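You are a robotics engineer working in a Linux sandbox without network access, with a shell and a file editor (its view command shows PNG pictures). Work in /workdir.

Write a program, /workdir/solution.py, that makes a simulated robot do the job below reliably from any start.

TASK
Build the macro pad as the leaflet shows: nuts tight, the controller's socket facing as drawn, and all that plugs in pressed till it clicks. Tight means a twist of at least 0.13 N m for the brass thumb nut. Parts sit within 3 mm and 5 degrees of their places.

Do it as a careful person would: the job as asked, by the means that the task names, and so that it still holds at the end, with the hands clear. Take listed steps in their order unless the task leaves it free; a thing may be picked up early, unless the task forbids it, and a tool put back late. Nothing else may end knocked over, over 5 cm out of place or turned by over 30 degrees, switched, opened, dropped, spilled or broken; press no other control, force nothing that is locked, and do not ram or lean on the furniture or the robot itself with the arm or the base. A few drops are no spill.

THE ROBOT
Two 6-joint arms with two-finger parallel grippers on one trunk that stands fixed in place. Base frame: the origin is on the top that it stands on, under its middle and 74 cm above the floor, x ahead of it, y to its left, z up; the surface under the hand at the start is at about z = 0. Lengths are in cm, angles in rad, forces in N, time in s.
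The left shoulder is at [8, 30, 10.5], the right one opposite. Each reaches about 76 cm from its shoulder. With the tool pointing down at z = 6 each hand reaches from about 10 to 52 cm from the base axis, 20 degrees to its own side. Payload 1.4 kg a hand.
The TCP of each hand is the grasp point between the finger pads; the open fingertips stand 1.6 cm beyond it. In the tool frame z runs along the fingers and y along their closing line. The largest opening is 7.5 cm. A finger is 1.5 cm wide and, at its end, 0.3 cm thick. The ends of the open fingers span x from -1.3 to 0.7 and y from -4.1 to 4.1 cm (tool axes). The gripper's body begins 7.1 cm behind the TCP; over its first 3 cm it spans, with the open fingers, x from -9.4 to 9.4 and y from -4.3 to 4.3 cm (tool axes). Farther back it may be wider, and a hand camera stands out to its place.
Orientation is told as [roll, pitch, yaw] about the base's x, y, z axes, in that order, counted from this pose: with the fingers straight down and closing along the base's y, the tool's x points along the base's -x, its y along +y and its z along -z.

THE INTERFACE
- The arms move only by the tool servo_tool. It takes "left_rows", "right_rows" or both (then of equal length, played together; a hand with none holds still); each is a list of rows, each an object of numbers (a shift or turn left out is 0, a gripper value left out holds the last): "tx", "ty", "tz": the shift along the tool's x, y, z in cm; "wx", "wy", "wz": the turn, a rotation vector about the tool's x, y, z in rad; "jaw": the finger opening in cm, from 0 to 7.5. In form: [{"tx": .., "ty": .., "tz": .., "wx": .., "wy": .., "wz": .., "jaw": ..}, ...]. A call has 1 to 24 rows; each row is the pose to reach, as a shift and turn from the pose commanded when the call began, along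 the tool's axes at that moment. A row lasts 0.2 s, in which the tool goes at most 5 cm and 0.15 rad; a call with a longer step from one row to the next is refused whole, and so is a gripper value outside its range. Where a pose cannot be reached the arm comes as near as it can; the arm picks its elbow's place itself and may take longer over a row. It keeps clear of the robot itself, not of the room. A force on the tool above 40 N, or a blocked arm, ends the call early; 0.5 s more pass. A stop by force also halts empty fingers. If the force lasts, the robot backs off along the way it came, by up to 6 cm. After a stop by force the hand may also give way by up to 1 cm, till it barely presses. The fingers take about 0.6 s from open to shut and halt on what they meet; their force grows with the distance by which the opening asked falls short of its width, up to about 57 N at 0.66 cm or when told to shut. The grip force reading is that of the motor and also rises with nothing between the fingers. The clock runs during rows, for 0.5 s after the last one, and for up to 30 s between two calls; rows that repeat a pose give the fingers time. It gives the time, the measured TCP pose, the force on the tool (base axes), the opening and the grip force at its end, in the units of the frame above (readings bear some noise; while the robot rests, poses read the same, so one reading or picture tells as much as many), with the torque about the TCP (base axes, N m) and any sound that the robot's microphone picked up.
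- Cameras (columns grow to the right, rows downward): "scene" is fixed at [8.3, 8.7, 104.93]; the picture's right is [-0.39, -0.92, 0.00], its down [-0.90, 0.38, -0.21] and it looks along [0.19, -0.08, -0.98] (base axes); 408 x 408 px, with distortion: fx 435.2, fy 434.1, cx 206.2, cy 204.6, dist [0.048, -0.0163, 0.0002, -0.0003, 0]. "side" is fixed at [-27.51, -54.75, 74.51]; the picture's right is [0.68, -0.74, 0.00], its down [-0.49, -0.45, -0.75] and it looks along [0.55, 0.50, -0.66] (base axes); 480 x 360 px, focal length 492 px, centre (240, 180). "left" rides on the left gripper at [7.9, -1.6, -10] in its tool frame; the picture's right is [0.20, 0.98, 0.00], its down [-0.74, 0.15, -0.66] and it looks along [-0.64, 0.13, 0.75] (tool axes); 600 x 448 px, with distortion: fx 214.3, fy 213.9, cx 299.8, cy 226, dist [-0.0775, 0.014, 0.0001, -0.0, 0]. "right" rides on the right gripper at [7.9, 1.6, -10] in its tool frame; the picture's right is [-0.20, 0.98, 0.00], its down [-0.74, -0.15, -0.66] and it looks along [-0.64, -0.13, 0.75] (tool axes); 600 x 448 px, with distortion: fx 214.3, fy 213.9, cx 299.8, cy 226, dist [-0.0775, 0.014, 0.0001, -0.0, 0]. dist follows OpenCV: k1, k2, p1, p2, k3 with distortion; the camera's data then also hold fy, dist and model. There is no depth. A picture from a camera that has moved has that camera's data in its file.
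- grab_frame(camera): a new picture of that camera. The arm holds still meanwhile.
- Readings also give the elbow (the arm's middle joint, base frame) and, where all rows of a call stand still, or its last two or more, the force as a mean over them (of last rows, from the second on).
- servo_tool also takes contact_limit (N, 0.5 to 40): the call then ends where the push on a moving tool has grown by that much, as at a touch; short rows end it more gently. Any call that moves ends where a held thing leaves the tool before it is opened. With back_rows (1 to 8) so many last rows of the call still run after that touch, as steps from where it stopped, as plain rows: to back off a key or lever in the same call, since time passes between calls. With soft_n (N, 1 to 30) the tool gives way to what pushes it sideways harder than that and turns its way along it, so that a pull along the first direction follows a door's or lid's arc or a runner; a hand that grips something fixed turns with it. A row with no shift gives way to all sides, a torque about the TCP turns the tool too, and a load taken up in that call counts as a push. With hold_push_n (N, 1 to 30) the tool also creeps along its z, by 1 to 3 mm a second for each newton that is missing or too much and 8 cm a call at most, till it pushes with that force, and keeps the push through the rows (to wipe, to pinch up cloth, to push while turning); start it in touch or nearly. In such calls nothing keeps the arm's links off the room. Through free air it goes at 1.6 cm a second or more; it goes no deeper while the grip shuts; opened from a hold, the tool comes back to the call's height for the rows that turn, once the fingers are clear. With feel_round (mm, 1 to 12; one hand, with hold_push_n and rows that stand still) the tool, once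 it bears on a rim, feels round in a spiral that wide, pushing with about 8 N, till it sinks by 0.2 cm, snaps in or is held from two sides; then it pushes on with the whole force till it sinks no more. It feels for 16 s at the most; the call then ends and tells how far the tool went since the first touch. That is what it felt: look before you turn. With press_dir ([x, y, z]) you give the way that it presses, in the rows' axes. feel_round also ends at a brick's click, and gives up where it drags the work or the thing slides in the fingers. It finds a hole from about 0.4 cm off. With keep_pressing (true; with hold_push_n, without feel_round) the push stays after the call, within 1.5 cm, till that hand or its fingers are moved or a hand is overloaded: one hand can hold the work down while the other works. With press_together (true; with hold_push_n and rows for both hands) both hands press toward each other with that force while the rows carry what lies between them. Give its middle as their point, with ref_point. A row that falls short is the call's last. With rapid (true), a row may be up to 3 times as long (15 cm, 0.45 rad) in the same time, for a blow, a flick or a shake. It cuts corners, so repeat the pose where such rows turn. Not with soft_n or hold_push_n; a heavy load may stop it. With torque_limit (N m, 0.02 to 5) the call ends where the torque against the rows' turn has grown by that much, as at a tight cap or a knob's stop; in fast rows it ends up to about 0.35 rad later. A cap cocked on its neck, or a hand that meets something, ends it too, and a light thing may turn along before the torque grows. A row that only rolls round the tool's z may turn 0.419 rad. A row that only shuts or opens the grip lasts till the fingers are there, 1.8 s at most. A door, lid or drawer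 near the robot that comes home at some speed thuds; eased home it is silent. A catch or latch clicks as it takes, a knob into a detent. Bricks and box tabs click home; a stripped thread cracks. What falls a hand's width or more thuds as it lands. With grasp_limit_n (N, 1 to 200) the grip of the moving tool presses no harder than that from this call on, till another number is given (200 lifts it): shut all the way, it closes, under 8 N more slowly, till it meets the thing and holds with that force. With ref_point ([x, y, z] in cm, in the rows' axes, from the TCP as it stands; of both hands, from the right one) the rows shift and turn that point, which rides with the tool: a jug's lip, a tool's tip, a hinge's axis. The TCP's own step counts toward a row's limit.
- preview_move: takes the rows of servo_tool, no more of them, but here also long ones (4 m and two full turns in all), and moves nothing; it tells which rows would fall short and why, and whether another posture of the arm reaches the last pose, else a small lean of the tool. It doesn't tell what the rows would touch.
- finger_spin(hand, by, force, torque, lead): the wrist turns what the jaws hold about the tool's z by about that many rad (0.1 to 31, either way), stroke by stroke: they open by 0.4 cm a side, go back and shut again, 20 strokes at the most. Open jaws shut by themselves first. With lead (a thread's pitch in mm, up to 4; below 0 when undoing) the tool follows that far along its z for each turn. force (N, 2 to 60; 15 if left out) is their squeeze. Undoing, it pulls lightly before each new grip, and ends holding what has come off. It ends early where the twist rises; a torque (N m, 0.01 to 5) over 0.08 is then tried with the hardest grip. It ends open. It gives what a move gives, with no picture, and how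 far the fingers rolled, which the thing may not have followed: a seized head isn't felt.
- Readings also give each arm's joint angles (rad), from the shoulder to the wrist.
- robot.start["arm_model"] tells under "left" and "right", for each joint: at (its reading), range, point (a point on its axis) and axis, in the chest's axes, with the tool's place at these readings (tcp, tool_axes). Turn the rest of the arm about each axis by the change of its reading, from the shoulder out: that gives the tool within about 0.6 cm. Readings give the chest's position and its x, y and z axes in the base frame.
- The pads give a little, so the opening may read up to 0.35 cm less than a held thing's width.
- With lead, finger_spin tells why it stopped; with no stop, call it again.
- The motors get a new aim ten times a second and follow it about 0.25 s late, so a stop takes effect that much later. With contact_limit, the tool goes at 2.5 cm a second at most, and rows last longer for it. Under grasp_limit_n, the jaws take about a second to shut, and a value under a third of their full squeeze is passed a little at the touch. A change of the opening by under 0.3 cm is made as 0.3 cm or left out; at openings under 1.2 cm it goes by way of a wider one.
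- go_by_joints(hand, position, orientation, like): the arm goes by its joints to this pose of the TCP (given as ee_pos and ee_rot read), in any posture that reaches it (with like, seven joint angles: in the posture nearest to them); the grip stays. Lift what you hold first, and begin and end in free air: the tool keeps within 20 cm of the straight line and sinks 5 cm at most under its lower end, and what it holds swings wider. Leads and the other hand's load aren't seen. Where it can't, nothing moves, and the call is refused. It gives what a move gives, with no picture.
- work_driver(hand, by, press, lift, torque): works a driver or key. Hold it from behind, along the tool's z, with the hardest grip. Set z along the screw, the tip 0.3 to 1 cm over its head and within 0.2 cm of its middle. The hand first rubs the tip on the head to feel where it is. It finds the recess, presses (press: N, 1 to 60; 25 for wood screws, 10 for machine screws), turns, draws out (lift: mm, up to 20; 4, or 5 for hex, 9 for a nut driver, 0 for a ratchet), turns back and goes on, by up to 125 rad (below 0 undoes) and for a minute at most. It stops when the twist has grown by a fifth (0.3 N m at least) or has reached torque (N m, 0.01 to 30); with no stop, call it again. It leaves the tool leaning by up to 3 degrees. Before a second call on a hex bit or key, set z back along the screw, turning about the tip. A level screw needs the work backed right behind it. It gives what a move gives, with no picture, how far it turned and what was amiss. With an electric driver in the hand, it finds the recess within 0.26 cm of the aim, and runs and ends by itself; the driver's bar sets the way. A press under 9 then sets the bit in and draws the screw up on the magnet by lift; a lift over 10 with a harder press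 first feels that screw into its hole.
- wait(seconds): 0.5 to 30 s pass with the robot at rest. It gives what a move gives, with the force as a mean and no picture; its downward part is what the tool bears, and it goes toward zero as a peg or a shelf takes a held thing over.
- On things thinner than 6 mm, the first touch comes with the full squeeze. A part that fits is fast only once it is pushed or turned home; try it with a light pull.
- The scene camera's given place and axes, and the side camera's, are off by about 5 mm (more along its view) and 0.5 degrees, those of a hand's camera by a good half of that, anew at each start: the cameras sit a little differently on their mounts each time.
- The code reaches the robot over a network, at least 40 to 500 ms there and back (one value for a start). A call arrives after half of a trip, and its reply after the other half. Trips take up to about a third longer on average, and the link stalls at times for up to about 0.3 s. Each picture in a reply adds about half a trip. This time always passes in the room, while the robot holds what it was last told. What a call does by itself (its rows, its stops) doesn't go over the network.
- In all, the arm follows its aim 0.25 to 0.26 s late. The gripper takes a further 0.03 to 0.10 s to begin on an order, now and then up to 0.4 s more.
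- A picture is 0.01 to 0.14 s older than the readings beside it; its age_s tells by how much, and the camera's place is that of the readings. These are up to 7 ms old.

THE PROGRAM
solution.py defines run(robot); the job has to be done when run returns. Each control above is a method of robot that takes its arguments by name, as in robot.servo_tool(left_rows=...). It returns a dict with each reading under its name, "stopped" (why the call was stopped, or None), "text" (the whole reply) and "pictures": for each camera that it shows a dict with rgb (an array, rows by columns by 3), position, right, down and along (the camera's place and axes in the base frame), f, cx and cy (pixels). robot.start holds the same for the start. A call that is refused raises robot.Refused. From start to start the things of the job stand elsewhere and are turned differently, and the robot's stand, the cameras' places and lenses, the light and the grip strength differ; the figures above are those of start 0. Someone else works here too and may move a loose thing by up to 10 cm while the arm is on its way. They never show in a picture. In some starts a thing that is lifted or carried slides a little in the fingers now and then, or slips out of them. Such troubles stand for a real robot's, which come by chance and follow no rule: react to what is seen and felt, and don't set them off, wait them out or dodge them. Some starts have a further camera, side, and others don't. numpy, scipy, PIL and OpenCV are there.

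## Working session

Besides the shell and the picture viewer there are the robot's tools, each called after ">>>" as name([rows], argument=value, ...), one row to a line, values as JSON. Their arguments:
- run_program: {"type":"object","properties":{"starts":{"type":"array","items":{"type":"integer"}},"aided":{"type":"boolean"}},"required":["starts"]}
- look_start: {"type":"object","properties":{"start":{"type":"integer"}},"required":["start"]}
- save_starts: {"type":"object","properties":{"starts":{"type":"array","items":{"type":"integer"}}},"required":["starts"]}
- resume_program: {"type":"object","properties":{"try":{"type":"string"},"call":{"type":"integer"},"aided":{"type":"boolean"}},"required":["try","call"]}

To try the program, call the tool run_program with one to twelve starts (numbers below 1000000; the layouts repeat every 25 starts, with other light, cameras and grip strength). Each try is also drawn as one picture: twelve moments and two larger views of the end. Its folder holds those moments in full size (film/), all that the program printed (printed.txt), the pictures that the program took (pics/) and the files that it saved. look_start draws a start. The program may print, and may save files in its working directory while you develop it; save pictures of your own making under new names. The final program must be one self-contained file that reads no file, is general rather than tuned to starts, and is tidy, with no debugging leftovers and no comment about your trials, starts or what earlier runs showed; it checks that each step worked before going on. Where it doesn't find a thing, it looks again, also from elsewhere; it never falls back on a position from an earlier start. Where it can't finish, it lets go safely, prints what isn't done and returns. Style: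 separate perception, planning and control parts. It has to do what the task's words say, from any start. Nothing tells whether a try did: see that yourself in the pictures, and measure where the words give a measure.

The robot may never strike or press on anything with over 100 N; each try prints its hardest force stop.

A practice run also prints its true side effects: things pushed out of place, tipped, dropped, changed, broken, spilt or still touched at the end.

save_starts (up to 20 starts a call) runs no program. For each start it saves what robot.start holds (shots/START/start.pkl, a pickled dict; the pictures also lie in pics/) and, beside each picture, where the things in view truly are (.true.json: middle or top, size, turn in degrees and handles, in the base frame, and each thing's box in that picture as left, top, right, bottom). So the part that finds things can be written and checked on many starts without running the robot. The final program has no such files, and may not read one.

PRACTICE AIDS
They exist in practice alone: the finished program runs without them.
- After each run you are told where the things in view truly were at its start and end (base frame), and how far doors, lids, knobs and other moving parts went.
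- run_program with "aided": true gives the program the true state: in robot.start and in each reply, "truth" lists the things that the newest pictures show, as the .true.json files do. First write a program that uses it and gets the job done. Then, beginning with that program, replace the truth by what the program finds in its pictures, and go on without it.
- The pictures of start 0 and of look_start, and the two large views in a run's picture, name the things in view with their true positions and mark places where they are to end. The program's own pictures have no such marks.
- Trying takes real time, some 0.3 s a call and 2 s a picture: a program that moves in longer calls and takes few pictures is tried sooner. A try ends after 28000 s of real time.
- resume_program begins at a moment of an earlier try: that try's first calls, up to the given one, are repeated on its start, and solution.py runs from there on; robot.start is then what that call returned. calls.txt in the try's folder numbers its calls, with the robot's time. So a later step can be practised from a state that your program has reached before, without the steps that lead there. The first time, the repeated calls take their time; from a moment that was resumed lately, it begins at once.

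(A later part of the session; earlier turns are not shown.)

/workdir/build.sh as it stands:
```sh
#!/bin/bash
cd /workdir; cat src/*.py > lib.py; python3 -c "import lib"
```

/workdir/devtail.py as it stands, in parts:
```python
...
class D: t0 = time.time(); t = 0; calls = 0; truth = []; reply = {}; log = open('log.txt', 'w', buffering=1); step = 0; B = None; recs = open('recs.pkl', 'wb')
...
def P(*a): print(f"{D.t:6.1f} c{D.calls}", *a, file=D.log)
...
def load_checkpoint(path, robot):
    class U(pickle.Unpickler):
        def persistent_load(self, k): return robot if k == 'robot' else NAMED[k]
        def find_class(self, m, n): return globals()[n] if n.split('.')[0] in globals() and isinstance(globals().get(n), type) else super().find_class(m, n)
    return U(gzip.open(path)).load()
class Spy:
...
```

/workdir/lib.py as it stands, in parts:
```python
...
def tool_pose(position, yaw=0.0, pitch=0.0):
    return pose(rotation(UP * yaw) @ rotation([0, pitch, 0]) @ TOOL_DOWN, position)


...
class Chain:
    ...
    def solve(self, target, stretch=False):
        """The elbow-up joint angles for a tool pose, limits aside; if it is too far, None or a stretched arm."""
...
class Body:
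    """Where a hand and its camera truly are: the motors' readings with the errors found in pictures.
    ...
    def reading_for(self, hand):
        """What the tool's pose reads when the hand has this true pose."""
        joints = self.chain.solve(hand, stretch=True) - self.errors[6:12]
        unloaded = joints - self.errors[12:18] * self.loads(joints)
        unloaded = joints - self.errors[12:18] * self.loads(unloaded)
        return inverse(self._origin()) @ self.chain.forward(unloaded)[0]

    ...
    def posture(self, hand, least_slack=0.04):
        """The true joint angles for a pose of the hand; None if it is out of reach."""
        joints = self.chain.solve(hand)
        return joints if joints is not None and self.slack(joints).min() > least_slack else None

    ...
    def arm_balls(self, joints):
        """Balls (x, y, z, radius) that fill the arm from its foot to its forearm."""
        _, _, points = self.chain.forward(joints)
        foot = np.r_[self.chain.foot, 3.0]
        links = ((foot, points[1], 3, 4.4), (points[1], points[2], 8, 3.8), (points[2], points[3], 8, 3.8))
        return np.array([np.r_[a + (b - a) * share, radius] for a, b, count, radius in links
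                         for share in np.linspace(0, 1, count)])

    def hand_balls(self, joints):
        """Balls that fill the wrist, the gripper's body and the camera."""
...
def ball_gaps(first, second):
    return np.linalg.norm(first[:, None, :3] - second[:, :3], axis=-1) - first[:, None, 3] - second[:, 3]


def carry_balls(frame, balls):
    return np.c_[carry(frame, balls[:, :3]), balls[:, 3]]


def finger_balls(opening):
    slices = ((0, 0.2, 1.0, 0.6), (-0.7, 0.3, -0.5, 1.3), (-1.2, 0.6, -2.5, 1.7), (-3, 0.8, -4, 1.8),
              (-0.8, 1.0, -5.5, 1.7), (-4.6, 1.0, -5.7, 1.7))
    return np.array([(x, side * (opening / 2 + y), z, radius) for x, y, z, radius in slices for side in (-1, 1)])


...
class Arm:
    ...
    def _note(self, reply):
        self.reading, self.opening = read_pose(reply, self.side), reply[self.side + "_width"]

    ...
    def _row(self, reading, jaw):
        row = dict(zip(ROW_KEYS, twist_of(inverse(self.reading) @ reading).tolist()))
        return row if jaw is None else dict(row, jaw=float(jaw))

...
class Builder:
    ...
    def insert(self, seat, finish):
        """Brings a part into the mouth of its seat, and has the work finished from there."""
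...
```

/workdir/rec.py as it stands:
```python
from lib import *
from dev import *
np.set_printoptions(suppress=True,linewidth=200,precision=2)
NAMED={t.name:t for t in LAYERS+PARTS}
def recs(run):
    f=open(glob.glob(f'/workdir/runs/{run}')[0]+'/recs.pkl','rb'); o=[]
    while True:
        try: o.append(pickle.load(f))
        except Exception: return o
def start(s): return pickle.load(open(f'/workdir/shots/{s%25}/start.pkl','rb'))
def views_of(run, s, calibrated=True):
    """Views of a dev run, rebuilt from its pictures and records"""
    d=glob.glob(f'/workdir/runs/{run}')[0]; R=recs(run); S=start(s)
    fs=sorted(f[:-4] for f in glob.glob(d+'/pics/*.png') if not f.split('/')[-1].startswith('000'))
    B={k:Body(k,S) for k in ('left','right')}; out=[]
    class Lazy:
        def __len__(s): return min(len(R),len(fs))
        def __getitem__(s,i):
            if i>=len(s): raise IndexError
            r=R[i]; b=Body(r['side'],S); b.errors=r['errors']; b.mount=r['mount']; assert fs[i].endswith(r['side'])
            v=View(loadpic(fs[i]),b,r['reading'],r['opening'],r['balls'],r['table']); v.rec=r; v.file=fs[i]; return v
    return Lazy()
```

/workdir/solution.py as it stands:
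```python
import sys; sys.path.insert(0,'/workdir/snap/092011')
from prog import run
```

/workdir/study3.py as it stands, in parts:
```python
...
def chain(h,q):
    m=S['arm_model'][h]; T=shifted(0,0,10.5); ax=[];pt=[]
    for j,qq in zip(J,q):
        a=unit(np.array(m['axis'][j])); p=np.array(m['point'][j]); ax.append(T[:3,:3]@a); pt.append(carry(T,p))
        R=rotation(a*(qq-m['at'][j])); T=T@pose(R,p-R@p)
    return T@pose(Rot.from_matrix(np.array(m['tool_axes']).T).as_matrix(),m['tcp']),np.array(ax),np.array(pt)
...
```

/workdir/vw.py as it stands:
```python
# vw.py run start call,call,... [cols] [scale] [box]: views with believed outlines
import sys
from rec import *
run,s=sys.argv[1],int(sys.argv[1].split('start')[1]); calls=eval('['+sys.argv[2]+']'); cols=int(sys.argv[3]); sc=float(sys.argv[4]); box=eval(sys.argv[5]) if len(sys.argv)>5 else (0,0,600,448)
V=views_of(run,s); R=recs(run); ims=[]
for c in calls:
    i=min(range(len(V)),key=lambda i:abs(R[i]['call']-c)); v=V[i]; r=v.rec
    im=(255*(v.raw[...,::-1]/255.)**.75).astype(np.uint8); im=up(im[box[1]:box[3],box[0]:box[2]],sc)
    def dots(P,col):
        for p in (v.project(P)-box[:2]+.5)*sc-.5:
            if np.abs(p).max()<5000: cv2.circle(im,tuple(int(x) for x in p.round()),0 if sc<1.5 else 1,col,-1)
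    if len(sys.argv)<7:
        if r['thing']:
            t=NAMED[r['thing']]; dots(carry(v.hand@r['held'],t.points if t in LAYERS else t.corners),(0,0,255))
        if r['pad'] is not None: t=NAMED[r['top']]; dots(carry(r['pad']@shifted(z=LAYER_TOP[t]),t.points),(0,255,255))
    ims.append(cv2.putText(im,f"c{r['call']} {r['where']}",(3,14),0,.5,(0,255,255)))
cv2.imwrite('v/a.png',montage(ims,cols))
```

```bash
cd /workdir; for d in runs/033*; do echo "## $d"; grep -E "TROUBLE|EXCEPTION|GAVE|DONE|ENOUGH|end real|leant|thud|crack" $d/log.txt | cut -c1-190 | head -20; grep "=====" $d/log.txt | tail -1; done
```

```text
## runs/033_start1
 376.7 c188 TROUBLE the arm did not get there ['<module>', 'attempt', 'take_stock', 'tour', 'follow']
 908.0 c428 TROUBLE the fingers have missed the controller ['attempt', 'plug', 'insert', 'fetch', 'take']
 959.6 c451 TROUBLE the controller could not be taken ['<module>', 'attempt', 'plug', 'insert', 'fetch']
1008.8 c469 TROUBLE the controller could not be taken ['<module>', 'attempt', 'plug', 'insert', 'fetch']
1058.3 c487 TROUBLE the controller could not be taken ['<module>', 'attempt', 'plug', 'insert', 'fetch']
1107.8 c505 TROUBLE the controller could not be taken ['<module>', 'attempt', 'plug', 'insert', 'fetch']
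1107.8 c505 GAVE UP
1112.0 c506 end real 1666 s
 895.7 c421 ===== 12 plug in the controller (real 1453 s, cpu 36)
## runs/033_start15
 121.9 c50 TROUBLE the base has slipped ['put_aside', 'put_down', 'travel', 'follow', 'play']
 201.5 c107 TROUBLE the cork sheet does not go over the posts ['_run_module_as_main', '_run_code', '<module>', 'attempt', 'lay']
 209.3 c109    ! ['the right forearm leant on something, up to 11 N']
 210.7 c110    ! ['the right forearm leant on something, up to 19 N', 'stopped in row 1 (right hand): the arm was blocked; the commanded pose is now the measured one']
 210.7 c110 TROUBLE stopped in row 1 (right hand): the arm was blocked; the commanded pose is now the measured one ['recover', 'put_down', 'settle', 'follow', 'play']
 212.7 c111    ! ['the right forearm leant on something, up to 9 N']
 214.1 c112    ! ['the right forearm leant on something, up to 24 N', 'stopped in row 2 (right hand): the arm was blocked; the commanded pose is now the measured one']
 214.1 c112 TROUBLE stopped in row 2 (right hand): the arm was blocked; the commanded pose is now the measured one ['recover', 'put_down', 'settle', 'follow', 'play']
 216.1 c113    ! ['the right forearm leant on something, up to 12 N', 'stopped in row 4 (right hand): the arm was blocked; the commanded pose is now the measured one']
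 216.1 c113 TROUBLE stopped in row 4 (right hand): the arm was blocked; the commanded pose is now the measured one ['recover', 'put_down', 'travel', 'follow', 'play']
 217.9 c114    ! ['the right forearm leant on something, up to 7 N']
 219.4 c115    ! ['the right forearm leant on something, up to 33 N', 'stopped in row 2 (right hand): the arm was blocked (forearm on something outside); the commanded pose is now the measur
 219.4 c115 TROUBLE stopped in row 2 (right hand): the arm was blocked (forearm on something outside); the commanded pose is now the measured one ['recover', 'put_down', 'settle', 'follow', 
 219.4 c115 GAVE UP
 221.4 c116    ! ['the right forearm leant on something, up to 6 N']
 223.0 c117    ! ['the right forearm leant on something, up to 16 N', 'stopped in row 2 (right hand): the arm was blocked; the commanded pose is now the measured one']
 223.0 c117 TROUBLE stopped in row 2 (right hand): the arm was blocked; the commanded pose is now the measured one ['recover', 'put_down', 'settle', 'follow', 'play']
 224.8 c118    ! ['the right forearm leant on something, up to 7 N']
 226.3 c119    ! ['the right forearm leant on something, up to 11 N', 'stopped in row 2 (right hand): the arm was blocked; the commanded pose is now the measured one']
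 226.3 c119 TROUBLE stopped in row 2 (right hand): the arm was blocked; the commanded pose is now the measured one ['recover', 'put_down', 'settle', 'follow', 'play']
 125.0 c53 ===== 2 lay the cork sheet (real 155 s, cpu 17)
## runs/033_start16
 129.4 c73 TROUBLE the circuit board has slipped ['thread', 'look_past', 'travel', 'follow', 'play']
 138.1 c81 TROUBLE something beside the circuit board is in the fingers' way ['<module>', 'attempt', 'lay', 'fetch', 'take']
 192.2 c137 TROUBLE the circuit board does not go over the posts ['_run_module_as_main', '_run_code', '<module>', 'attempt', 'lay']
 338.6 c259 TROUBLE the top frame does not go over the posts ['_run_module_as_main', '_run_code', '<module>', 'attempt', 'lay']
 633.8 c442 TROUBLE the arm did not get there ['insert', 'fetch', 'put_aside', 'take', 'follow']
 644.0 c454 TROUBLE the fingers have missed the nut ['start_nut', 'insert', 'fetch', 'put_aside', 'take']
 649.4 c460 TROUBLE the arm did not get there ['insert', 'fetch', 'take', 'travel', 'follow']
 650.3 c461 TROUBLE the arm did not get there ['insert', 'fetch', 'take', 'travel', 'follow']
 651.3 c462 TROUBLE the arm did not get there ['insert', 'fetch', 'take', 'travel', 'follow']
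 651.3 c462 GAVE UP
 652.1 c463 TROUBLE the arm did not get there ['attempt', 'withdraw', 'park', 'travel', 'follow']
 653.0 c464 TROUBLE the arm did not get there ['attempt', 'withdraw', 'park', 'travel', 'follow']
 653.8 c465 TROUBLE the arm did not get there ['attempt', 'withdraw', 'park', 'travel', 'follow']
 654.7 c466 TROUBLE the arm did not get there ['attempt', 'withdraw', 'park', 'travel', 'follow']
 655.6 c467 TROUBLE the arm did not get there ['attempt', 'withdraw', 'park', 'travel', 'follow']
 655.6 c467 end real 1160 s
 629.4 c439 ===== 10 start the second nut (real 1126 s, cpu 34)
## runs/033_start17
 495.6 c319 TROUBLE something beside the nut is in the fingers' way ['attempt', 'start_nut', 'insert', 'fetch', 'take']
 508.2 c328 TROUBLE something beside the nut is in the fingers' way ['attempt', 'start_nut', 'insert', 'fetch', 'take']
 517.0 c338 TROUBLE something beside the nut is in the fingers' way ['attempt', 'start_nut', 'insert', 'fetch', 'take']
 527.5 c346 TROUBLE something beside the nut is in the fingers' way ['attempt', 'start_nut', 'insert', 'fetch', 'take']
 533.4 c353 TROUBLE something beside the nut is in the fingers' way ['attempt', 'start_nut', 'insert', 'fetch', 'take']
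 533.4 c353 GAVE UP
 538.7 c357 end real 936 s
 489.9 c314 ===== 10 start the second nut (real 876 s, cpu 32)
## runs/033_start18
 221.7 c140 TROUBLE the spacer does not go over the posts ['_run_module_as_main', '_run_code', '<module>', 'attempt', 'lay']
 297.8 c202 TROUBLE the spacer does not go over the posts ['_run_module_as_main', '_run_code', '<module>', 'attempt', 'lay']
 327.3 c222 TROUBLE the spacer has slipped ['thread', 'look_past', 'travel', 'follow', 'play']
 444.4 c313 TROUBLE the switch plate does not go over the posts ['_run_module_as_main', '_run_code', '<module>', 'attempt', 'lay']
 533.5 c379 TROUBLE the switch plate does not go over the posts ['_run_module_as_main', '_run_code', '<module>', 'attempt', 'lay']
 535.8 c380 TROUBLE the switch plate has slipped ['recover', 'put_down', 'travel', 'follow', 'play']
 635.0 c430 TROUBLE the switch plate is not to be seen ['attempt', 'lay', 'fetch', 'uncover', 'locate']
 635.0 c430 TROUBLE there is no clear way ['uncover', 'locate', 'tour', 'park', 'travel']
 635.0 c430 GAVE UP
 635.0 c430 TROUBLE there is no clear way ['<module>', 'attempt', 'withdraw', 'park', 'travel']
 635.0 c430 TROUBLE there is no clear way ['<module>', 'attempt', 'withdraw', 'park', 'travel']
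 635.0 c430 TROUBLE there is no clear way ['<module>', 'attempt', 'withdraw', 'park', 'travel']
 635.0 c430 TROUBLE there is no clear way ['<module>', 'attempt', 'withdraw', 'park', 'travel']
 635.0 c430 TROUBLE there is no clear way ['<module>', 'attempt', 'withdraw', 'park', 'travel']
 635.0 c430 end real 959 s
 377.9 c259 ===== 5 lay the switch plate (real 539 s, cpu 28)
## runs/033_start6
 835.6 c514 TROUBLE there is no clear way ['plug', 'insert', 'fetch', 'take', 'travel']
 835.6 c514 TROUBLE there is no clear way ['plug', 'insert', 'fetch', 'take', 'travel']
 835.6 c514 TROUBLE there is no clear way ['plug', 'insert', 'fetch', 'take', 'travel']
 835.6 c514 TROUBLE there is no clear way ['plug', 'insert', 'fetch', 'take', 'travel']
 835.6 c514 TROUBLE there is no clear way ['plug', 'insert', 'fetch', 'take', 'travel']
 835.6 c514 GAVE UP
 841.5 c515 end real 1629 s
 811.1 c496 ===== 12 plug in the controller (real 1598 s, cpu 40)
```

```bash
cd /workdir; cat > lg.sh <<'EOF'
#!/bin/bash
# lg.sh run from_call to_call [width] [exclude regex]
awk -v a=$2 -v b=$3 '{c=substr($2,2)+0; if (c>=a && c<=b) print}' runs/$1/log.txt | grep -vE "${5:-zzzz}" | sed -e 's/np.float64//g; s/  */ /g; s/\[ /[/g; s/ \]/]/g; s/true-bel/tb/; s/the commanded pose is now the measured one//; s/.\(_run_module_as_main\|_run_code\|<module>\|attempt\).,//g' | cut -c1-${4:-200}
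EOF
chmod +x lg.sh; ./lg.sh 033_start1 180 200; ./lg.sh 033_start1 421 470; echo; ./lg.sh 033_start6 496 520
```

```text
 376.7 c188 TROUBLE the arm did not get there [  'take_stock', 'tour', 'follow']
 895.7 c421 ===== 12 plug in the controller (real 1453 s, cpu 36)
 895.7 c421 take controller [5.67 -52.14 0.] y99 t0.0 right cost 1.3 yaw -90 at [0. 0. 2.36] pitch 0 fit=True touch=True
 899.2 c423 confirm [-0.01 -0.14 0. 0. 0. -0.02] tb [-0.21 0.03 0.] dy0 tilt0 [(0.92)]
 908.0 c428 TROUBLE the fingers have missed the controller [ 'plug', 'insert', 'fetch', 'take']
 911.4 c431 take controller [5.81 -52.13 0.] y99 t0.0 right cost 2.1 yaw -90 at [0. 0. 2.36] pitch 0 fit=True touch=True
 913.9 c433 confirm NO tb [-0.21 -0.07 4.7] dy0 tilt4 []
 913.9 c433 search controller 1 views: None
 922.0 c437 tour 2 views
 922.0 c437 search controller 2 views: [5.49 -49.65 0.] y94 t0.0 tb [-0.09 -0.05 0.] dy-180 tilt180
 922.0 c437 take controller [5.49 -49.65 0.] y94 t0.0 right cost 0.3 yaw -90 at [0. 0. 2.36] pitch 0 fit=True touch=True
 926.6 c439 confirm NO tb [-0.09 -0.05 0.] dy-180 tilt180 [(0.71)]
 926.6 c439 take controller [5.51 -49.68 0.] y-86 t0.0 right cost 0.3 yaw -90 at [0. 0. 2.36] pitch 0 fit=True touch=True
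 934.8 c442 confirm NO tb [-0.11 -0.02 0.] dy0 tilt180 [(0.72)]
 934.8 c442 take controller [5.76 -49.81 0.] y93 t0.0 right cost 0.3 yaw -90 at [0. 0. 2.36] pitch 0 fit=True touch=True
 943.2 c445 confirm NO tb [-0.36 0.11 0.] dy-179 tilt180 [(0.71)]
 943.2 c445 take controller [5.45 -49.71 0.] y-86 t0.0 right cost 0.3 yaw -90 at [0. 0. 2.36] pitch 0 fit=True touch=True
 951.5 c448 confirm NO tb [-0.05 0.01 0.] dy0 tilt180 [(0.7)]
 951.5 c448 take controller [5.85 -49.81 0.] y94 t0.0 right cost 0.3 yaw -90 at [0. 0. 2.36] pitch 0 fit=True touch=True
 959.6 c451 confirm NO tb [-0.45 0.11 0.] dy-180 tilt180 [(0.7)]
 959.6 c451 TROUBLE the controller could not be taken [  'plug', 'insert', 'fetch']
 959.6 c451 take controller [5.55 -49.71 0.] y-86 t0.0 right cost 0.3 yaw -90 at [0. 0. 2.36] pitch 0 fit=True touch=True
 967.9 c454 confirm NO tb [-0.15 0.01 0.] dy0 tilt180 [(0.7)]
 967.9 c454 take controller [5.83 -49.79 0.] y94 t0.0 right cost 0.3 yaw -90 at [0. 0. 2.36] pitch 0 fit=True touch=True
 976.1 c457 confirm NO tb [-0.43 0.09 0.] dy-180 tilt180 [(0.72)]
 976.1 c457 take controller [5.57 -49.79 0.] y-87 t0.0 right cost 0.3 yaw -90 at [0. 0. 2.36] pitch 0 fit=True touch=True
 984.4 c460 confirm NO tb [-0.17 0.09 0.] dy1 tilt180 [(0.71)]
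 984.4 c460 take controller [5.85 -49.8 0.] y94 t0.0 right cost 0.3 yaw -90 at [0. 0. 2.36] pitch 0 fit=True touch=True
 992.4 c463 confirm NO tb [-0.45 0.1 0.] dy-180 tilt180 [(0.7)]
 992.4 c463 take controller [5.5 -49.73 0.] y-86 t0.0 right cost 0.3 yaw -90 at [0. 0. 2.36] pitch 0 fit=True touch=True
1000.6 c466 confirm NO tb [-0.1 0.03 0.] dy-0 tilt180 [(0.71)]
1000.6 c466 take controller [5.83 -49.81 0.] y93 t0.0 right cost 0.3 yaw -90 at [0. 0. 2.36] pitch 0 fit=True touch=True
1008.8 c469 confirm NO tb [-0.43 0.11 0.] dy-179 tilt180 [(0.71)]
1008.8 c469 TROUBLE the controller could not be taken [  'plug', 'insert', 'fetch']
1008.8 c469 take controller [5.51 -49.71 0.] y-86 t0.0 right cost 0.3 yaw -90 at [0. 0. 2.36] pitch 0 fit=True touch=True

 811.1 c496 ===== 12 plug in the controller (real 1598 s, cpu 40)
 811.1 c496 take controller [5.43 13.1 0.] y-8 t0.0 right cost 1.0 yaw 0 at [0. 0. 1.86] pitch 0 fit=False touch=False
 815.9 c498 confirm [0.08 0.05 0. 0. 0. 0.24] tb [0.09 -0.04 0.] dy0 tilt0 [(0.9)]
 826.7 c508 in hand ok 24/24 [-0.02 0. 0. 0.11 0.42 -0.01] tb [0.09 0.06 -0.01] dy1 tilt1
 826.7 c508 taken w3.39 gf55.2 F[0.8, -0.2, 0.2] held [-0.02 0. -0.08 -0.11 0.42 0.01] tb [0.09 0.06 -0.01] dy1 tilt1
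 826.7 c508 put controller [10. 7. 0.] y-8 t0.0
 835.6 c514 put [10.15 7.13 0.] y-8 t0.0 tb [0.05 -0.03 0.] dy5 tilt0
 835.6 c514 take controller [10.15 7.13 0.] y-8 t0.0 right cost 0.4 yaw 90 at [0. 0. 2.36] pitch 0 fit=True touch=True
 835.6 c514 TROUBLE there is no clear way ['plug', 'insert', 'fetch', 'take', 'travel']
 835.6 c514 take controller [10.15 7.13 0.] y-8 t0.0 right cost 0.4 yaw 90 at [0. 0. 2.36] pitch 0 fit=True touch=True
 835.6 c514 TROUBLE there is no clear way ['plug', 'insert', 'fetch', 'take', 'travel']
 835.6 c514 take controller [10.15 7.13 0.] y-8 t0.0 right cost 0.4 yaw 90 at [0. 0. 2.36] pitch 0 fit=True touch=True
 835.6 c514 TROUBLE there is no clear way ['plug', 'insert', 'fetch', 'take', 'travel']
 835.6 c514 take controller [10.15 7.13 0.] y-8 t0.0 right cost 0.4 yaw 90 at [0. 0. 2.36] pitch 0 fit=True touch=True
 835.6 c514 TROUBLE there is no clear way ['plug', 'insert', 'fetch', 'take', 'travel']
 835.6 c514 take controller [10.15 7.13 0.] y-8 t0.0 right cost 0.4 yaw 90 at [0. 0. 2.36] pitch 0 fit=True touch=True
 835.6 c514 TROUBLE there is no clear way ['plug', 'insert', 'fetch', 'take', 'travel']
 835.6 c514 GAVE UP
 841.5 c515 end real 1629 s
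```

```bash
cd /workdir; ./lg.sh 033_start15 0 110 180
```

```text
 0.0 c0 ===== 0 look round (real 0 s, cpu 0)
 87.8 c37 tour 18 views
 87.8 c37 table -65.0 9 leaflet 49.0
 87.8 c37 plates top [41.23 -4.59 1.5] y90 t0.0 n7; swit [24.26 -4.51 1.51] y-90 t0.2 n9; circ [26.62 -50.84 1.36] y-74 t0.1 n8; spac [37.27 -51.4 0.94] y92 t14.5 n7; cork [40.23 -
 87.8 c37 finds yellow switch 0.98 [13. -42.]; knob 0.96 [18. -32.]; green switch 0.96 [27. -38.]; red keycap 0.94 [34. -29.]; blue keycap 0.94 [34. -7.]; yellow keycap 0.92 [24. -
 87.8 c37 ===== 1 set up the base (real 113 s, cpu 15)
 87.8 c37 take base [15.79 -17.23 0.88] y89 t0.1 right cost 0.1 yaw 0 at [0. 0. 0.69] pitch 0 fit=True touch=True
 105.2 c39 confirm [0.11 -0.03 -0.02 -0.09 -0.33 -0.13] tb [-0.02 -0.08 0.04] dy0 tilt0 []
 119.2 c49 in hand ok 90/92 [-0.02 -0. -0.06 -0.09 -0.02 -0.19] tb [0.03 0.08 -0.07] dy0 tilt0
 119.2 c49 taken w5.59 gf52.9 F[-0.4, -1.0, -7.4] held [0.03 -0. -0.12 0.09 -0.02 0.19] tb [0.04 0.08 -0.08] dy0 tilt0
 119.2 c49 put base [16. -9. 0.89] y89 t0.0
 121.9 c50 ! ['stopped in row 5 (right hand): the held thing left the tool; ']
 121.9 c50 TROUBLE the base has slipped ['put_aside', 'put_down', 'travel', 'follow', 'play']
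 121.9 c50 held [16.04 -9.91 8.36] y88 t0.4 tb [0.36 -5.19 -7.47] dy-1 tilt0 w0.0 gf38.3 F[0.7, 0.5, 0.4]
 125.0 c53 search base 1 views: [16.54 -12. 0.78] y87 t0.8 tb [-0.14 -3.11 0.11] dy-0 tilt0
 125.0 c53 ===== 2 lay the cork sheet (real 155 s, cpu 17)
 125.0 c53 take cork sheet [40.21 -27.45 1.4] y91 t0.1 right cost 0.4 yaw 0 at [0. 0. 0.96] pitch 0 fit=True touch=False
 131.0 c55 confirm [0.02 0.07 -0. -0.55 0.11 -0.04] tb [-0.04 0.04 0.] dy0 tilt0 []
 143.4 c64 in hand ok 98/106 [-0.02 0.01 -0.02 -0.83 0.17 0.31] tb [0.1 -0.18 0.04] dy-0 tilt0
 143.4 c64 taken w5.54 gf13.5 F[-2.5, -1.0, -1.2] held [0.01 0.01 0.21 0.83 0.17 -0.31] tb [0.07 -0.19 0.04] dy-0 tilt0
 147.0 c66 in hand ok 104/105 [0.01 -0. 0.05 0.82 -0.32 -0.2] tb [-0.02 -0.16 -0.01] dy-1 tilt0
 147.0 c66 pad 40/50 good=False [-0. 0.04 -0. 0.22]
 154.7 c72 in hand ok 105/108 [-0.01 -0. -0.01 -0.35 -3.34 0.11] tb [-0.03 -0.19 -0.02] dy-0 tilt4
 154.7 c72 thread False (0, 0) [0.16 -0.06 1.93 0.12 -4.03 -0.] w5.56 gf13.2 F[0.6, -0.3, 0.5]
 157.4 c74 in hand ok 107/107 [0.01 -0. -0.02 -0.46 -0.03 -0.08] tb [-0.02 -0.08 -0.03] dy1 tilt0
 157.4 c74 pad 40/50 good=False [-0. 0.05 -0. -0.06]
 165.2 c80 in hand ok 107/110 [0. -0. 0.03 0.48 -4.36 0.1] tb [0.09 -0.11 -0.03] dy-1 tilt5
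 165.2 c80 thread False (0, 0) [0.07 -0.05 1.84 -0.59 -4.92 0.1] w5.56 gf13.5 F[0.0, -0.8, 2.1]
 167.9 c82 in hand ok 107/109 [0. -0. 0. -0.29 -0.01 -0.06] tb [-0.03 -0.02 -0.05] dy-0 tilt0
 167.9 c82 pad 43/60 good=False [0.14 -0. 0. -0.19]
 173.3 c86 in hand ok 102/113 [0. 0. 0.04 0.42 -7.28 0.12] tb [0.08 -0.03 -0.04] dy-0 tilt8
 173.3 c86 thread False (0.12, 0) [-0.28 0.01 1.55 -0.76 -7.74 -0.3] w5.56 gf14.0 F[0.4, -1.7, 1.4]
 176.0 c88 in hand ok 101/113 [-0. 0. 0. -0.15 0.03 -0.05] tb [-0.06 0.05 -0.05] dy0 tilt1
 176.0 c88 pad 43/56 good=False [0.15 0.08 0. -0.21]
 181.7 c92 in hand ok 89/109 [-0.01 -0.01 0.06 0.13 -6.48 0.16] tb [0.04 -0.09 0.04] dy0 tilt7
 181.7 c92 thread False (-0.12, 0) [0.07 -0.02 1.66 -0.38 -6.44 -0.47] w5.56 gf13.4 F[-0.2, -0.5, 2.8]
 184.4 c94 in hand ok 82/108 [-0. 0.01 0.01 -0.05 -0.11 -0.12] tb [-0.02 -0.07 0.06] dy0 tilt1
 184.4 c94 pad 43/57 good=False [0.16 0.02 0. -0.05]
 191.0 c99 in hand ok 79/94 [0.02 0.01 -0.01 0.15 -2.62 0.01] tb [0.06 -0.04 -0.07] dy-0 tilt2
 191.0 c99 thread False (0, 0.12) [-0.28 0.08 2.08 -0.21 -2.77 -0.07] w5.56 gf14.5 F[0.9, -0.1, 2.5]
 193.8 c101 in hand ok 83/93 [-0.04 -0. 0.02 -0.19 0.29 -0.05] tb [-0.04 0.02 0.01] dy0 tilt0
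 193.8 c101 pad 40/54 good=False [0.14 0.08 0. -0.19]
 201.5 c107 in hand ok 79/91 [0.03 0.01 -0.02 0.11 -2.52 -0.] tb [0. -0.01 -0.05] dy-0 tilt3
 201.5 c107 thread False (0, -0.12) [-0. 0.14 2.06 -0.41 -3.28 -0.2] w5.56 gf13.9 F[0.1, -0.6, 2.5]
 201.5 c107 TROUBLE the cork sheet does not go over the posts [    'lay']
 201.5 c107 held [16.4 -12. 3.15] y87 t3.3 tb [-0. -0.01 -0.05] dy-0 tilt3 w5.56 gf13.9 F[0.1, -0.6, 2.5]
 201.5 c107 put cork sheet [11. -52. 0.2] y-63 t0.0
 209.3 c109 ! ['the right forearm leant on something, up to 11 N']
 210.7 c110 ! ['the right forearm leant on something, up to 19 N', 'stopped in row 1 (right hand): the arm was blocked; ']
 210.7 c110 TROUBLE stopped in row 1 (right hand): the arm was blocked;  ['recover', 'put_down', 'settle', 'follow', 'play']
 210.7 c110 held [11.02 -51.78 2.45] y-62 t0.3 tb [0.08 0.08 -0.05] dy0 tilt0 w5.56 gf13.9 F[1.2, 0.1, -0.4]
 210.7 c110 put cork sheet [11. -52. 0.2] y-62 t0.0
```

```bash
cd /workdir; ./lg.sh 033_start18 85 235 150 | head -90
```

```text
 151.3 c86 laid True 120/138 [0.09 -0.18 0.04 0.49 0.67 0.31] tb [-0.13 -0.07 0.05] dy-0 tilt0
 151.3 c86 ===== 4 lay the spacer (real 205 s, cpu 21)
 151.3 c86 take spacer [40.55 -32.13 1.42] y80 t0.1 right cost 0.5 yaw 180 at [0. 0. 0.96] pitch 0 fit=True touch=False
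 156.3 c88 confirm [-0.09 0. -0.05 0.54 0.09 -0.18] tb [0.07 0.12 0.03] dy1 tilt0 []
 166.3 c96 in hand ok 172/191 [0.19 0.02 -0.12 -1.45 0.33 0.04] tb [0.16 -0.03 -0.07] dy-0 tilt0
 166.3 c96 taken w5.55 gf12.2 F[-0.3, 0.3, -0.8] held [0.28 -0.02 0.46 -1.45 -0.33 -0.04] tb [0.16 -0.03 -0.07] dy-0 tilt0
 173.9 c99 in hand ok 184/190 [0. 0.01 0.01 0.51 0.04 0.] tb [0.09 -0.08 -0.07] dy-0 tilt1
 173.9 c99 pad 46/49 good=False [-0.18 0.02 -0.02 -0.16]
 179.8 c104 in hand ok 185/190 [-0. -0. -0.01 -0.39 -0.03 0.01] tb [-0.01 0.01 0.01] dy-0 tilt0
 179.8 c104 thread False (0, 0) [-0.23 0.12 1.94 -0.14 0.25 -0.29] w5.55 gf12.7 F[0.4, 1.1, 7.1]
 182.2 c106 in hand ok 185/190 [0. 0. 0.01 0.35 -0.02 -0.] tb [0.03 0.11 0.] dy0 tilt0
 182.2 c106 pad 43/43 good=False [0. 0.1 -0.02 -0.42]
 186.9 c110 in hand ok 188/191 [-0. -0. -0. -0.42 -0.28 0.02] tb [0.05 -0.01 -0.] dy0 tilt0
 186.9 c110 thread False (0, 0) [0.05 0.16 1.95 -0.52 0.19 -0.57] w5.55 gf12.1 F[0.0, -0.3, 9.1]
 189.2 c112 in hand ok 187/190 [0. 0. 0.01 0.4 -0.03 -0.01] tb [-0.02 0.07 0.04] dy1 tilt1
 189.2 c112 pad 42/42 good=False [0. 0.13 -0.03 -0.4]
 196.2 c118 in hand ok 188/191 [-0. -0. -0.02 -0.3 0.2 0.] tb [0.1 -0.11 0.] dy0 tilt0
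 196.2 c118 thread False (0.12, 0) [-0.05 0.11 1.95 0.16 0.2 -0.36] w5.55 gf12.8 F[0.6, -0.6, 5.1]
 198.4 c120 in hand ok 185/190 [0. 0.01 0.01 0.28 -0.02 -0.02] tb [0.03 0.04 -0.02] dy1 tilt0
 198.4 c120 pad 43/43 good=False [0. 0.12 -0.03 -0.31]
 205.3 c126 in hand ok 188/191 [-0. -0.01 -0.01 -0.31 0.07 0.03] tb [0.07 -0.02 -0.02] dy0 tilt0
 205.3 c126 thread False (-0.12, 0) [-0.16 0.14 1.97 0.03 0.27 -0.42] w5.55 gf12.6 F[0.9, 1.6, 6.4]
 207.7 c128 in hand ok 186/190 [0. 0. 0.01 0.33 -0.04 -0.01] tb [-0.02 0.1 -0.03] dy0 tilt1
 207.7 c128 pad 43/43 good=False [0. 0.13 -0.03 -0.44]
 212.5 c132 in hand ok 187/191 [-0. -0. -0.01 -0.42 -0.2 0.03] tb [0.08 -0.07 0.02] dy0 tilt0
 212.5 c132 thread False (0, 0.12) [-0.12 0.33 1.93 -0.48 0.2 -0.77] w5.55 gf12.7 F[-0.3, 0.1, 9.3]
 214.9 c134 in hand ok 187/191 [0. 0. 0. 0.21 -0.02 -0.02] tb [-0.05 0.13 0.05] dy1 tilt1
 214.9 c134 pad 43/44 good=False [0. 0.14 -0.03 -0.4]
 221.7 c140 in hand ok 188/191 [-0. -0. 0. -0.22 -0.07 0.03] tb [-0.01 0.08 0.01] dy0 tilt1
 221.7 c140 thread False (0, -0.12) [-0.06 0.12 1.94 0.03 0.36 -0.61] w5.55 gf12.4 F[0.1, 1.0, 7.8]
 221.7 c140 TROUBLE the spacer does not go over the posts [    'lay']
 221.7 c140 held [27.11 -10.48 3.39] y-90 t0.4 tb [-0.01 0.08 0.01] dy0 tilt1 w5.55 gf12.4 F[0.1, 1.0, 7.8]
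 221.7 c140 put spacer [16. 12. 0.2] y-90 t0.0
 232.2 c146 put [15.95 12.07 0.2] y-90 t0.0 tb [0.05 -0.07 0.] dy0 tilt0
 232.2 c146 take spacer [15.95 12.07 0.2] y-90 t0.0 right cost 1.1 yaw 180 at [0. 0. 1.36] pitch 0 fit=True touch=True
 233.9 c148 confirm [0.01 0.14 0.01 -0. 0.31 -0.2] tb [-0.09 -0.06 -0.01] dy1 tilt0 []
 245.8 c157 in hand ok 191/197 [0.06 0.03 0. 0.04 0.28 0.03] tb [-0.07 0.09 0.05] dy-0 tilt1
 245.8 c157 taken w5.52 gf13.7 F[-0.4, -3.3, -0.8] held [0.11 -0.03 -0.04 0.04 -0.28 -0.03] tb [-0.06 0.08 0.03] dy-0 tilt1
 249.4 c159 in hand ok 191/197 [0. 0. -0.01 -0.1 0.04 0.01] tb [0.04 0.02 -0.07] dy1 tilt0
 249.4 c159 pad 45/45 good=False [0. 0.06 -0.02 -0.35]
 255.1 c164 in hand ok 190/197 [-0. -0.01 -0.02 -0. -5.78 0.18] tb [0.12 -0.08 -0.02] dy0 tilt5
 255.1 c164 thread False (0, 0) [-0.02 -0.01 1.17 0.09 5.43 -0.73] w5.52 gf14.0 F[0.0, -1.2, 1.3]
 257.4 c166 in hand ok 188/196 [0. 0.01 0. 0.19 -0.03 0.] tb [-0.02 0.02 -0.03] dy0 tilt0
 257.4 c166 pad 45/51 good=True [0.02 0.03 -0.02 -0.]
 264.1 c172 in hand ok 193/197 [-0. -0.01 -0. -0.45 0.66 -0.01] tb [-0. -0.03 0.] dy0 tilt0
 264.1 c172 thread False (0, 0) [-0.2 0.18 1.95 0.14 0.11 -0.14] w5.52 gf14.2 F[-0.2, 0.8, 6.1]
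 266.3 c174 in hand ok 189/197 [0. 0.01 0. 0.2 0.01 0.01] tb [0.04 0.01 -0.03] dy-0 tilt0
 266.3 c174 pad 49/52 good=True [-0.03 -0.03 -0.02 0.02]
 273.2 c180 in hand ok 193/197 [-0. -0. -0. -0.12 -0.16 0.01] tb [-0.02 0.01 0.01] dy0 tilt0
 273.2 c180 thread False (0.12, 0) [0.06 0.12 1.94 0.08 0.16 0.04] w5.52 gf14.0 F[0.2, 2.3, 10.3]
 275.4 c182 in hand ok 191/197 [0. 0. -0. 0.23 -0.01 0.02] tb [-0.04 0. -0.03] dy0 tilt1
 275.4 c182 pad 47/51 good=False [-0.03 0.02 -0.03 -0.1]
 280.1 c186 in hand ok 192/197 [-0. -0. -0. -0.23 -0.32 -0.02] tb [0.13 -0.11 0.05] dy0 tilt0
 280.1 c186 thread False (-0.12, 0) [-0.16 -0.03 1.9 0.09 0.31 -0.01] w5.52 gf13.9 F[0.7, 0.6, 9.3]
 282.3 c188 in hand ok 191/197 [0. 0. -0. 0.14 0. 0.02] tb [0.01 0.01 -0.03] dy0 tilt0
 282.3 c188 pad 48/51 good=False [-0.02 -0.02 -0.02 -0.06]
 288.8 c194 in hand ok 193/197 [-0. -0. 0.01 -0.05 0.12 0.01] tb [0.01 -0.09 0.01] dy0 tilt0
 288.8 c194 thread False (0, 0.12) [-0.23 0.19 1.94 0.06 0.31 -0.1] w5.52 gf13.7 F[1.2, 0.6, 6.8]
 291.0 c196 in hand ok 190/197 [0. 0.01 -0. 0.2 0. 0.] tb [-0.02 0.03 0.] dy0 tilt0
 291.0 c196 pad 48/51 good=False [-0.03 -0.02 -0.03 0.04]
 297.8 c202 in hand ok 188/197 [-0. -0. -0. -0.12 0.02 -0.01] tb [-0.01 -0.02 0.05] dy0 tilt0
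 297.8 c202 thread False (0, -0.12) [-0.07 -0.19 1.8 0.1 0.18 -0.21] w5.52 gf13.9 F[0.1, -0.4, 2.9]
 297.8 c202 TROUBLE the spacer does not go over the posts [    'lay']
 297.8 c202 held [26.91 -10.48 3.25] y-90 t0.2 tb [-0.01 -0.02 0.05] dy0 tilt0 w5.52 gf13.9 F[0.1, -0.4, 2.9]
 297.8 c202 put spacer [16. 12. 0.2] y-90 t0.0
 309.4 c209 put [15.98 12.17 0.2] y-90 t0.0 tb [-0.08 -0.07 0.] dy0 tilt0
 309.4 c209 take spacer [15.98 12.17 0.2] y-90 t0.0 right cost 1.3 yaw 180 at [1.6 0. 1.36] pitch 0 fit=True touch=True
 311.2 c211 confirm [-0.13 0.03 0.02 0.28 0.16 -0.02] tb [-0.11 -0.2 -0.02] dy0 tilt0 []
 324.1 c221 in hand ok 198/213 [0.16 0.03 0.01 0.23 0. -0.07] tb [-0.02 -0.04 -0.05] dy0 tilt0
 324.1 c221 taken w5.54 gf9.5 F[-0.6, -1.4, -1.5] held [0.14 -0.03 -0.04 0.23 -0. 0.07] tb [-0.02 -0.04 -0.05] dy0 tilt0
 327.3 c222 ! ['stopped in row 4 (right hand): the held thing left the tool; ']
 327.3 c222 TROUBLE the spacer has slipped ['thread', 'look_past', 'travel', 'follow', 'play']
 327.3 c222 held [21.95 7.21 7.3] y-90 t0.7 tb [-5.65 4.79 -7.1] dy0 tilt0 w2.66 gf0.0 F[0.3, 1.6, 0.5]
 330.2 c225 search spacer 1 views: [16.36 12.13 0.1] y-91 t1.5 tb [-0.05 -0.13 0.1] dy1 tilt0
 330.2 c225 take spacer [16.36 12.13 0.1] y-91 t1.5 left cost 2.0 yaw 0 at [-0.21 0. 1.63] pitch 11 fit=True touch=True
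 340.3 c228 confirm [0.04 -0.09 0.1 1.09 -0.62 0.03] tb [0.03 -0.09 -0.] dy1 tilt0 []
```

```bash
cd /workdir; python3 vw.py 033_start1 423,431,433,437 2 2.0 "(150,100,450,324)"
```

```text
(no output)
```

View /workdir/v/a.png

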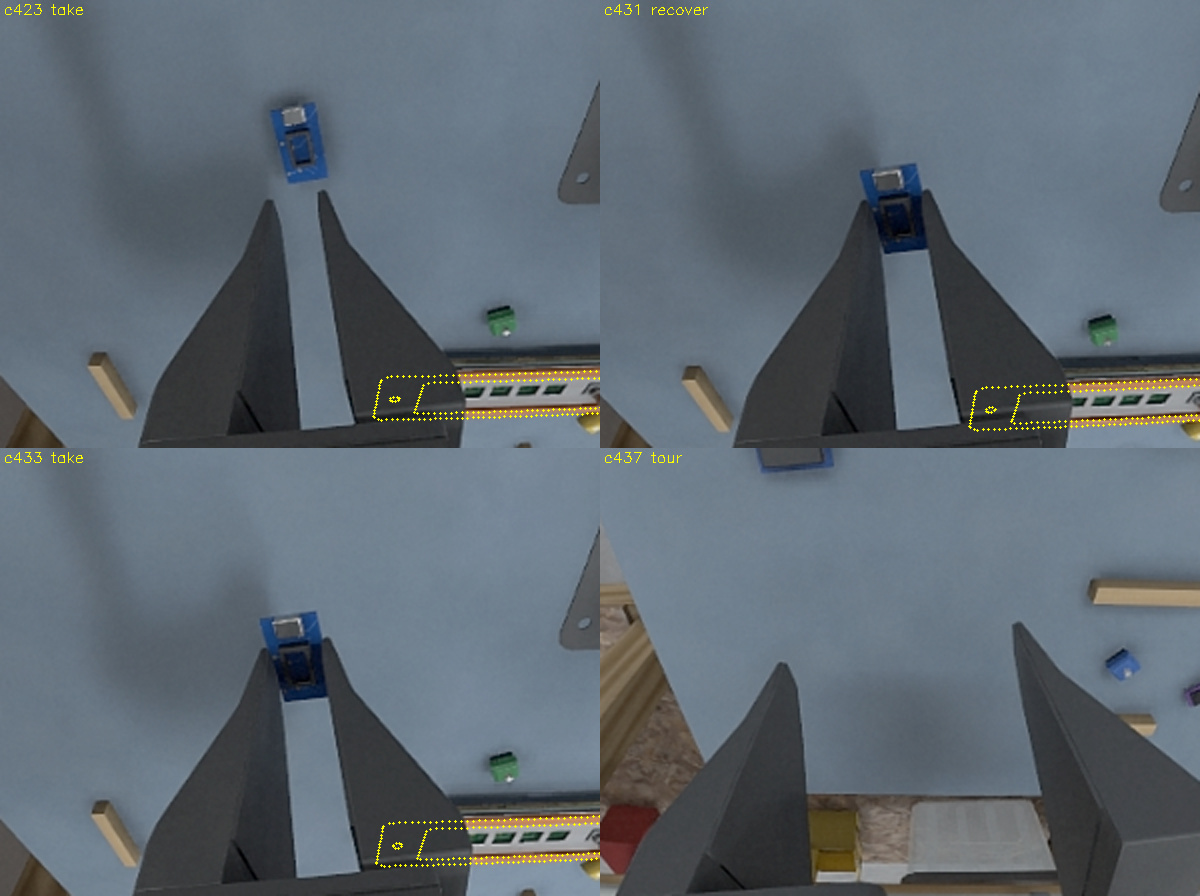

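```bash
cd /workdir; ./lg.sh 033_start16 64 82 170; ./lg.sh 033_start16 439 470 170; ./lg.sh 033_start17 314 330 170; ./lg.sh 033_start18 379 430 200 | head; python3 -c "
from rec import *
for r in recs('033_start1'):
    if 420<r['call']<440: print(r['call'],r['opening'],r['where'])
for run,s in (('033_start16',16),('033_start1',1)):
  b=Body('right',start(s)); print(b.chain.limits.T)
  for r in recs(run):
    if r['call']>(430 if s==16 else 183) and r['call']<(470 if s==16 else 192): print(r['call'],r['side'],r['reading'][:3,3],b.chain.solve(r['reading'],True),r['errors'][6:12])
"
```

```text
 127.6 c72 in hand ok 102/105 [0.18 0. -0.02 -0.24 -0.12 -0.46] tb [0.01 0.08 -0.01] dy0 tilt22
 127.6 c72 taken w5.52 gf14.9 F[0.4, -1.8, -0.1] held [0.1 -0. 0.31 -0.24 0.12 0.46] tb [0.02 0.06 -0.01] dy0 tilt22
 129.4 c73 ! ['stopped in row 4 (right hand): the held thing left the tool; ']
 129.4 c73 TROUBLE the circuit board has slipped ['thread', 'look_past', 'travel', 'follow', 'play']
 129.4 c73 held [26.41 -61.65 7.51] y48 t17.3 tb [0.9 -3.63 -6.39] dy-24 tilt13 w4.08 gf0.1 F[-0.4, 1.1, -1.1]
 131.7 c76 search circuit board 1 views: [27.18 -65.37 1.] y24 t12.9 tb [0.04 0.1 0.1] dy-0 tilt13
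 131.7 c76 take circuit board [27.18 -65.37 1.] y24 t12.9 right cost 1.8 yaw 180 at [0. 0. 1.39] pitch 0 fit=True touch=True
 134.4 c78 confirm [0.01 0.02 0.04 -0.23 -0.27 0.09] tb [0.05 0.07 0.07] dy-1 tilt13 []
 138.1 c81 TROUBLE something beside the circuit board is in the fingers' way [  'lay', 'fetch', 'take']
 629.4 c439 ===== 10 start the second nut (real 1126 s, cpu 34)
 629.4 c439 take nut [13.33 -32.06 0.] y7 t0.0 right cost 1.8 yaw -60 at [0.15 -0.27 1.94] pitch 11 fit=False touch=False
 632.6 c441 confirm [0.05 0.06 0. 0. 0. -0.] tb [0.03 -0.01 0.05] dy0 tilt0 [(0.93)]
 633.8 c442 TROUBLE the arm did not get there ['insert', 'fetch', 'put_aside', 'take', 'follow']
 635.5 c445 take nut [13.37 -31.99 0.] y8 t0.0 right cost 2.2 yaw -60 at [0.3 -0.53 1.96] pitch 23 fit=False touch=False
 636.9 c447 confirm [0.02 -0.1 0. 0. 0. -0.] tb [-0. 0.09 0.05] dy0 tilt0 [(0.93)]
 644.0 c454 TROUBLE the fingers have missed the nut ['start_nut', 'insert', 'fetch', 'put_aside', 'take']
 646.5 c457 take nut [13.4 -32.09 0.] y7 t0.0 right cost 3.1 yaw -90 at [0. -0.61 1.96] pitch 23 fit=False touch=False
 647.9 c459 confirm NO tb [1.1 -5.81 0.05] dy0 tilt0 [(0.89)]
 647.9 c459 take nut [14.45 -38.17 0.] y7 t0.0 right cost 0.1 yaw -120 at [0. 0. 1.96] pitch 0 fit=True touch=False
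 649.4 c460 TROUBLE the arm did not get there ['insert', 'fetch', 'take', 'travel', 'follow']
 649.4 c460 take nut [14.45 -38.17 0.] y7 t0.0 right cost 0.1 yaw -120 at [0. 0. 1.96] pitch 0 fit=True touch=False
 650.3 c461 TROUBLE the arm did not get there ['insert', 'fetch', 'take', 'travel', 'follow']
 650.3 c461 take nut [14.45 -38.17 0.] y7 t0.0 right cost 0.1 yaw -120 at [0. 0. 1.96] pitch 0 fit=True touch=False
 651.3 c462 TROUBLE the arm did not get there ['insert', 'fetch', 'take', 'travel', 'follow']
 651.3 c462 GAVE UP
 652.1 c463 TROUBLE the arm did not get there [ 'withdraw', 'park', 'travel', 'follow']
 653.0 c464 TROUBLE the arm did not get there [ 'withdraw', 'park', 'travel', 'follow']
 653.8 c465 TROUBLE the arm did not get there [ 'withdraw', 'park', 'travel', 'follow']
 654.7 c466 TROUBLE the arm did not get there [ 'withdraw', 'park', 'travel', 'follow']
 655.6 c467 TROUBLE the arm did not get there [ 'withdraw', 'park', 'travel', 'follow']
 655.6 c467 end real 1160 s
 489.9 c314 ===== 10 start the second nut (real 876 s, cpu 32)
 489.9 c314 take nut [35.74 -64.91 0.] y-1 t0.0 right cost 1.0 yaw 60 at [0. 0. 1.96] pitch 0 fit=True touch=False
 492.2 c316 confirm [-0.13 -0.02 0. 0. 0. 0.] tb [0.1 0.23 0.05] dy-0 tilt0 [(0.86)]
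 495.6 c319 TROUBLE something beside the nut is in the fingers' way [ 'start_nut', 'insert', 'fetch', 'take']
 497.5 c322 take nut [35.6 -64.93 0.] y0 t0.0 right cost 1.0 yaw -150 at [0. 0. 1.96] pitch 0 fit=True touch=False
 504.8 c325 confirm [0.04 -0. 0. 0. 0. 0.] tb [0.05 0.24 0.05] dy-0 tilt0 [(0.9)]
 508.2 c328 TROUBLE something beside the nut is in the fingers' way [ 'start_nut', 'insert', 'fetch', 'take']
 533.5 c379 in hand ok 197/217 [0. -0.01 0.03 -0.52 -3.1 0.05] tb [0.09 -0.04 -0.1] dy0 tilt3
 533.5 c379 thread False (0, -0.12) [-0.1 0.11 1.4 -0.06 3.41 -0.24] w5.58 gf15.8 F[-1.3, -0.6, 1.2]
 533.5 c379 TROUBLE the switch plate does not go over the posts [    'lay']
 533.5 c379 held [27.01 -10.56 3.15] y-90 t3.4 tb [0.09 -0.04 -0.1] dy0 tilt3 w5.58 gf15.8 F[-1.3, -0.6, 1.2]
 533.5 c379 put switch plate [20. 5. 0.3] y180 t0.0
 535.8 c380 ! ['stopped in row 3 (right hand): the held thing left the tool; ']
 535.8 c380 TROUBLE the switch plate has slipped ['recover', 'put_down', 'travel', 'follow', 'play']
 535.8 c380 held [26.55 -8.36 6.82] y-104 t3.1 tb [1.54 -2.35 -3.97] dy7 tilt23 w4.11 gf0.0 F[-1.3, -2.3, -1.7]
 538.4 c383 search switch plate 1 views: None
 561.8 c393 tour 4 views
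423 1.44 take
431 1.72 recover
433 1.72 take
435 7.49 tour
437 7.49 tour
439 1.4 take
[[-2.58 -1.54  0.03 -1.54  0.03 -2.06]
 [ 3.02  2.06  3.05  1.54  3.11  2.06]]
441 right [ 14.16 -32.7    8.9 ] [-0.55 -0.38  2.33  1.39  1.53  0.3 ] [-0.    0.01  0.   -0.02 -0.01  0.02]
445 right [ 13.69 -32.4    7.88] [-0.56 -0.38  2.38  1.36  1.53  0.31] [-0.    0.01  0.   -0.02 -0.01  0.02]
447 right [ 13.69 -32.4    7.88] [-0.56 -0.38  2.38  1.36  1.53  0.31] [-0.    0.01  0.   -0.02 -0.01  0.02]
457 right [ 13.47 -32.38   6.69] [-0.63 -0.16  2.37  1.35  1.48  0.24] [-0.    0.01  0.   -0.02 -0.01  0.02]
459 right [ 13.51 -32.39   7.96] [-0.63 -0.18  2.33  1.41  1.48  0.24] [-0.    0.01  0.   -0.02 -0.01  0.02]
[[-2.58 -1.54  0.03 -1.54  0.03 -2.06]
 [ 3.02  2.06  3.05  1.54  3.11  2.06]]
185 right [ 20.92 -22.33  11.55] [ 0.01 -0.24  2.15  1.42  1.36  1.22] [-0.   -0.   -0.02 -0.09 -0.02  0.  ]
187 right [ 33.87 -46.18  11.07] [-0.78  0.28  1.63  1.36  1.35  1.5 ] [-0.   -0.   -0.02 -0.09 -0.02  0.  ]
191 left [33.22  2.59 11.56] [ 0.86  1.15  0.24  2.04  1.54 -0.03] [ 0.    0.01 -0.   -0.04  0.02  0.02]
```

```bash
cd /workdir; cat >> devtail.py <<'EOF'
def restore(robot, run, step):
    spy = Spy(robot); D.B = B = load_checkpoint(f'/workdir/runs/{run}/step{step:02}.pkl.gz' if step != 'last' else f'/workdir/runs/{run}/last.pkl.gz', spy); r = spy.wait(seconds=.5)
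    for arm in B.handler.arms: arm._note(r)
    return B
EOF
cat > mkexp.sh <<'EOF'
#!/bin/bash
# ./mkexp.sh < code  (code defines run(robot), with all of prog's names)
cd /workdir; ./build.sh || exit 1; d=/workdir/snap/$(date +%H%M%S); mkdir -p $d
(cat lib.py devtail.py; cat) > $d/prog.py
echo "import sys; sys.path.insert(0,'$d')
from prog import run" > solution.py; rm -f tmp/stop; cd tmp; python3 -c "import sys; sys.path.insert(0,'..'); import solution"
EOF
chmod +x mkexp.sh; ./mkexp.sh <<'EOF'
def run(robot):
    B = restore(robot, '033_start16', 10); H = B.handler; arm = H.right
    def pv(hands):
        t0=time.time(); r = robot.preview_move(right_rows=[arm._row(arm.body.reading_for(h), None) for h in hands]); return r, time.time()-t0
    r,t = pv([tool_pose([13.4,-32,2],-1)]); P(r.keys(), r['text'], t)
    r,t = pv([tool_pose([30,-30,2],0)]); P(r['text'], t)
    for bearing in (0,-.7,.7,1.4):
      for turn in (0,-1,1,-1.9,1.9):
        for z in (2,8.6):
          o=[]
          for reach in (4,6,8,10,12,14,17,20):
            h = tool_pose([*(arm.body.chain.foot+reach*np.array([math.cos(bearing),math.sin(bearing)])),z], bearing+turn)
            j = arm.body.posture(h, .02)
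            if j is None: continue
            links, gripper = arm.body.arm_balls(j), arm.body.hand_balls(j); moving=np.vstack([gripper[:-2], carry_balls(h, finger_balls(7.5))])
            r,t = pv([h]); o.append((reach, round(ball_gaps(moving, links[:10]).min(),1), r['text'][:150]))
            if bearing==0 and z==2 and turn==0: P(o[-1])
          pickle.dump((bearing,turn,z,o), open('pv.pkl','ab'))
EOF
```

```text
(no output)
```

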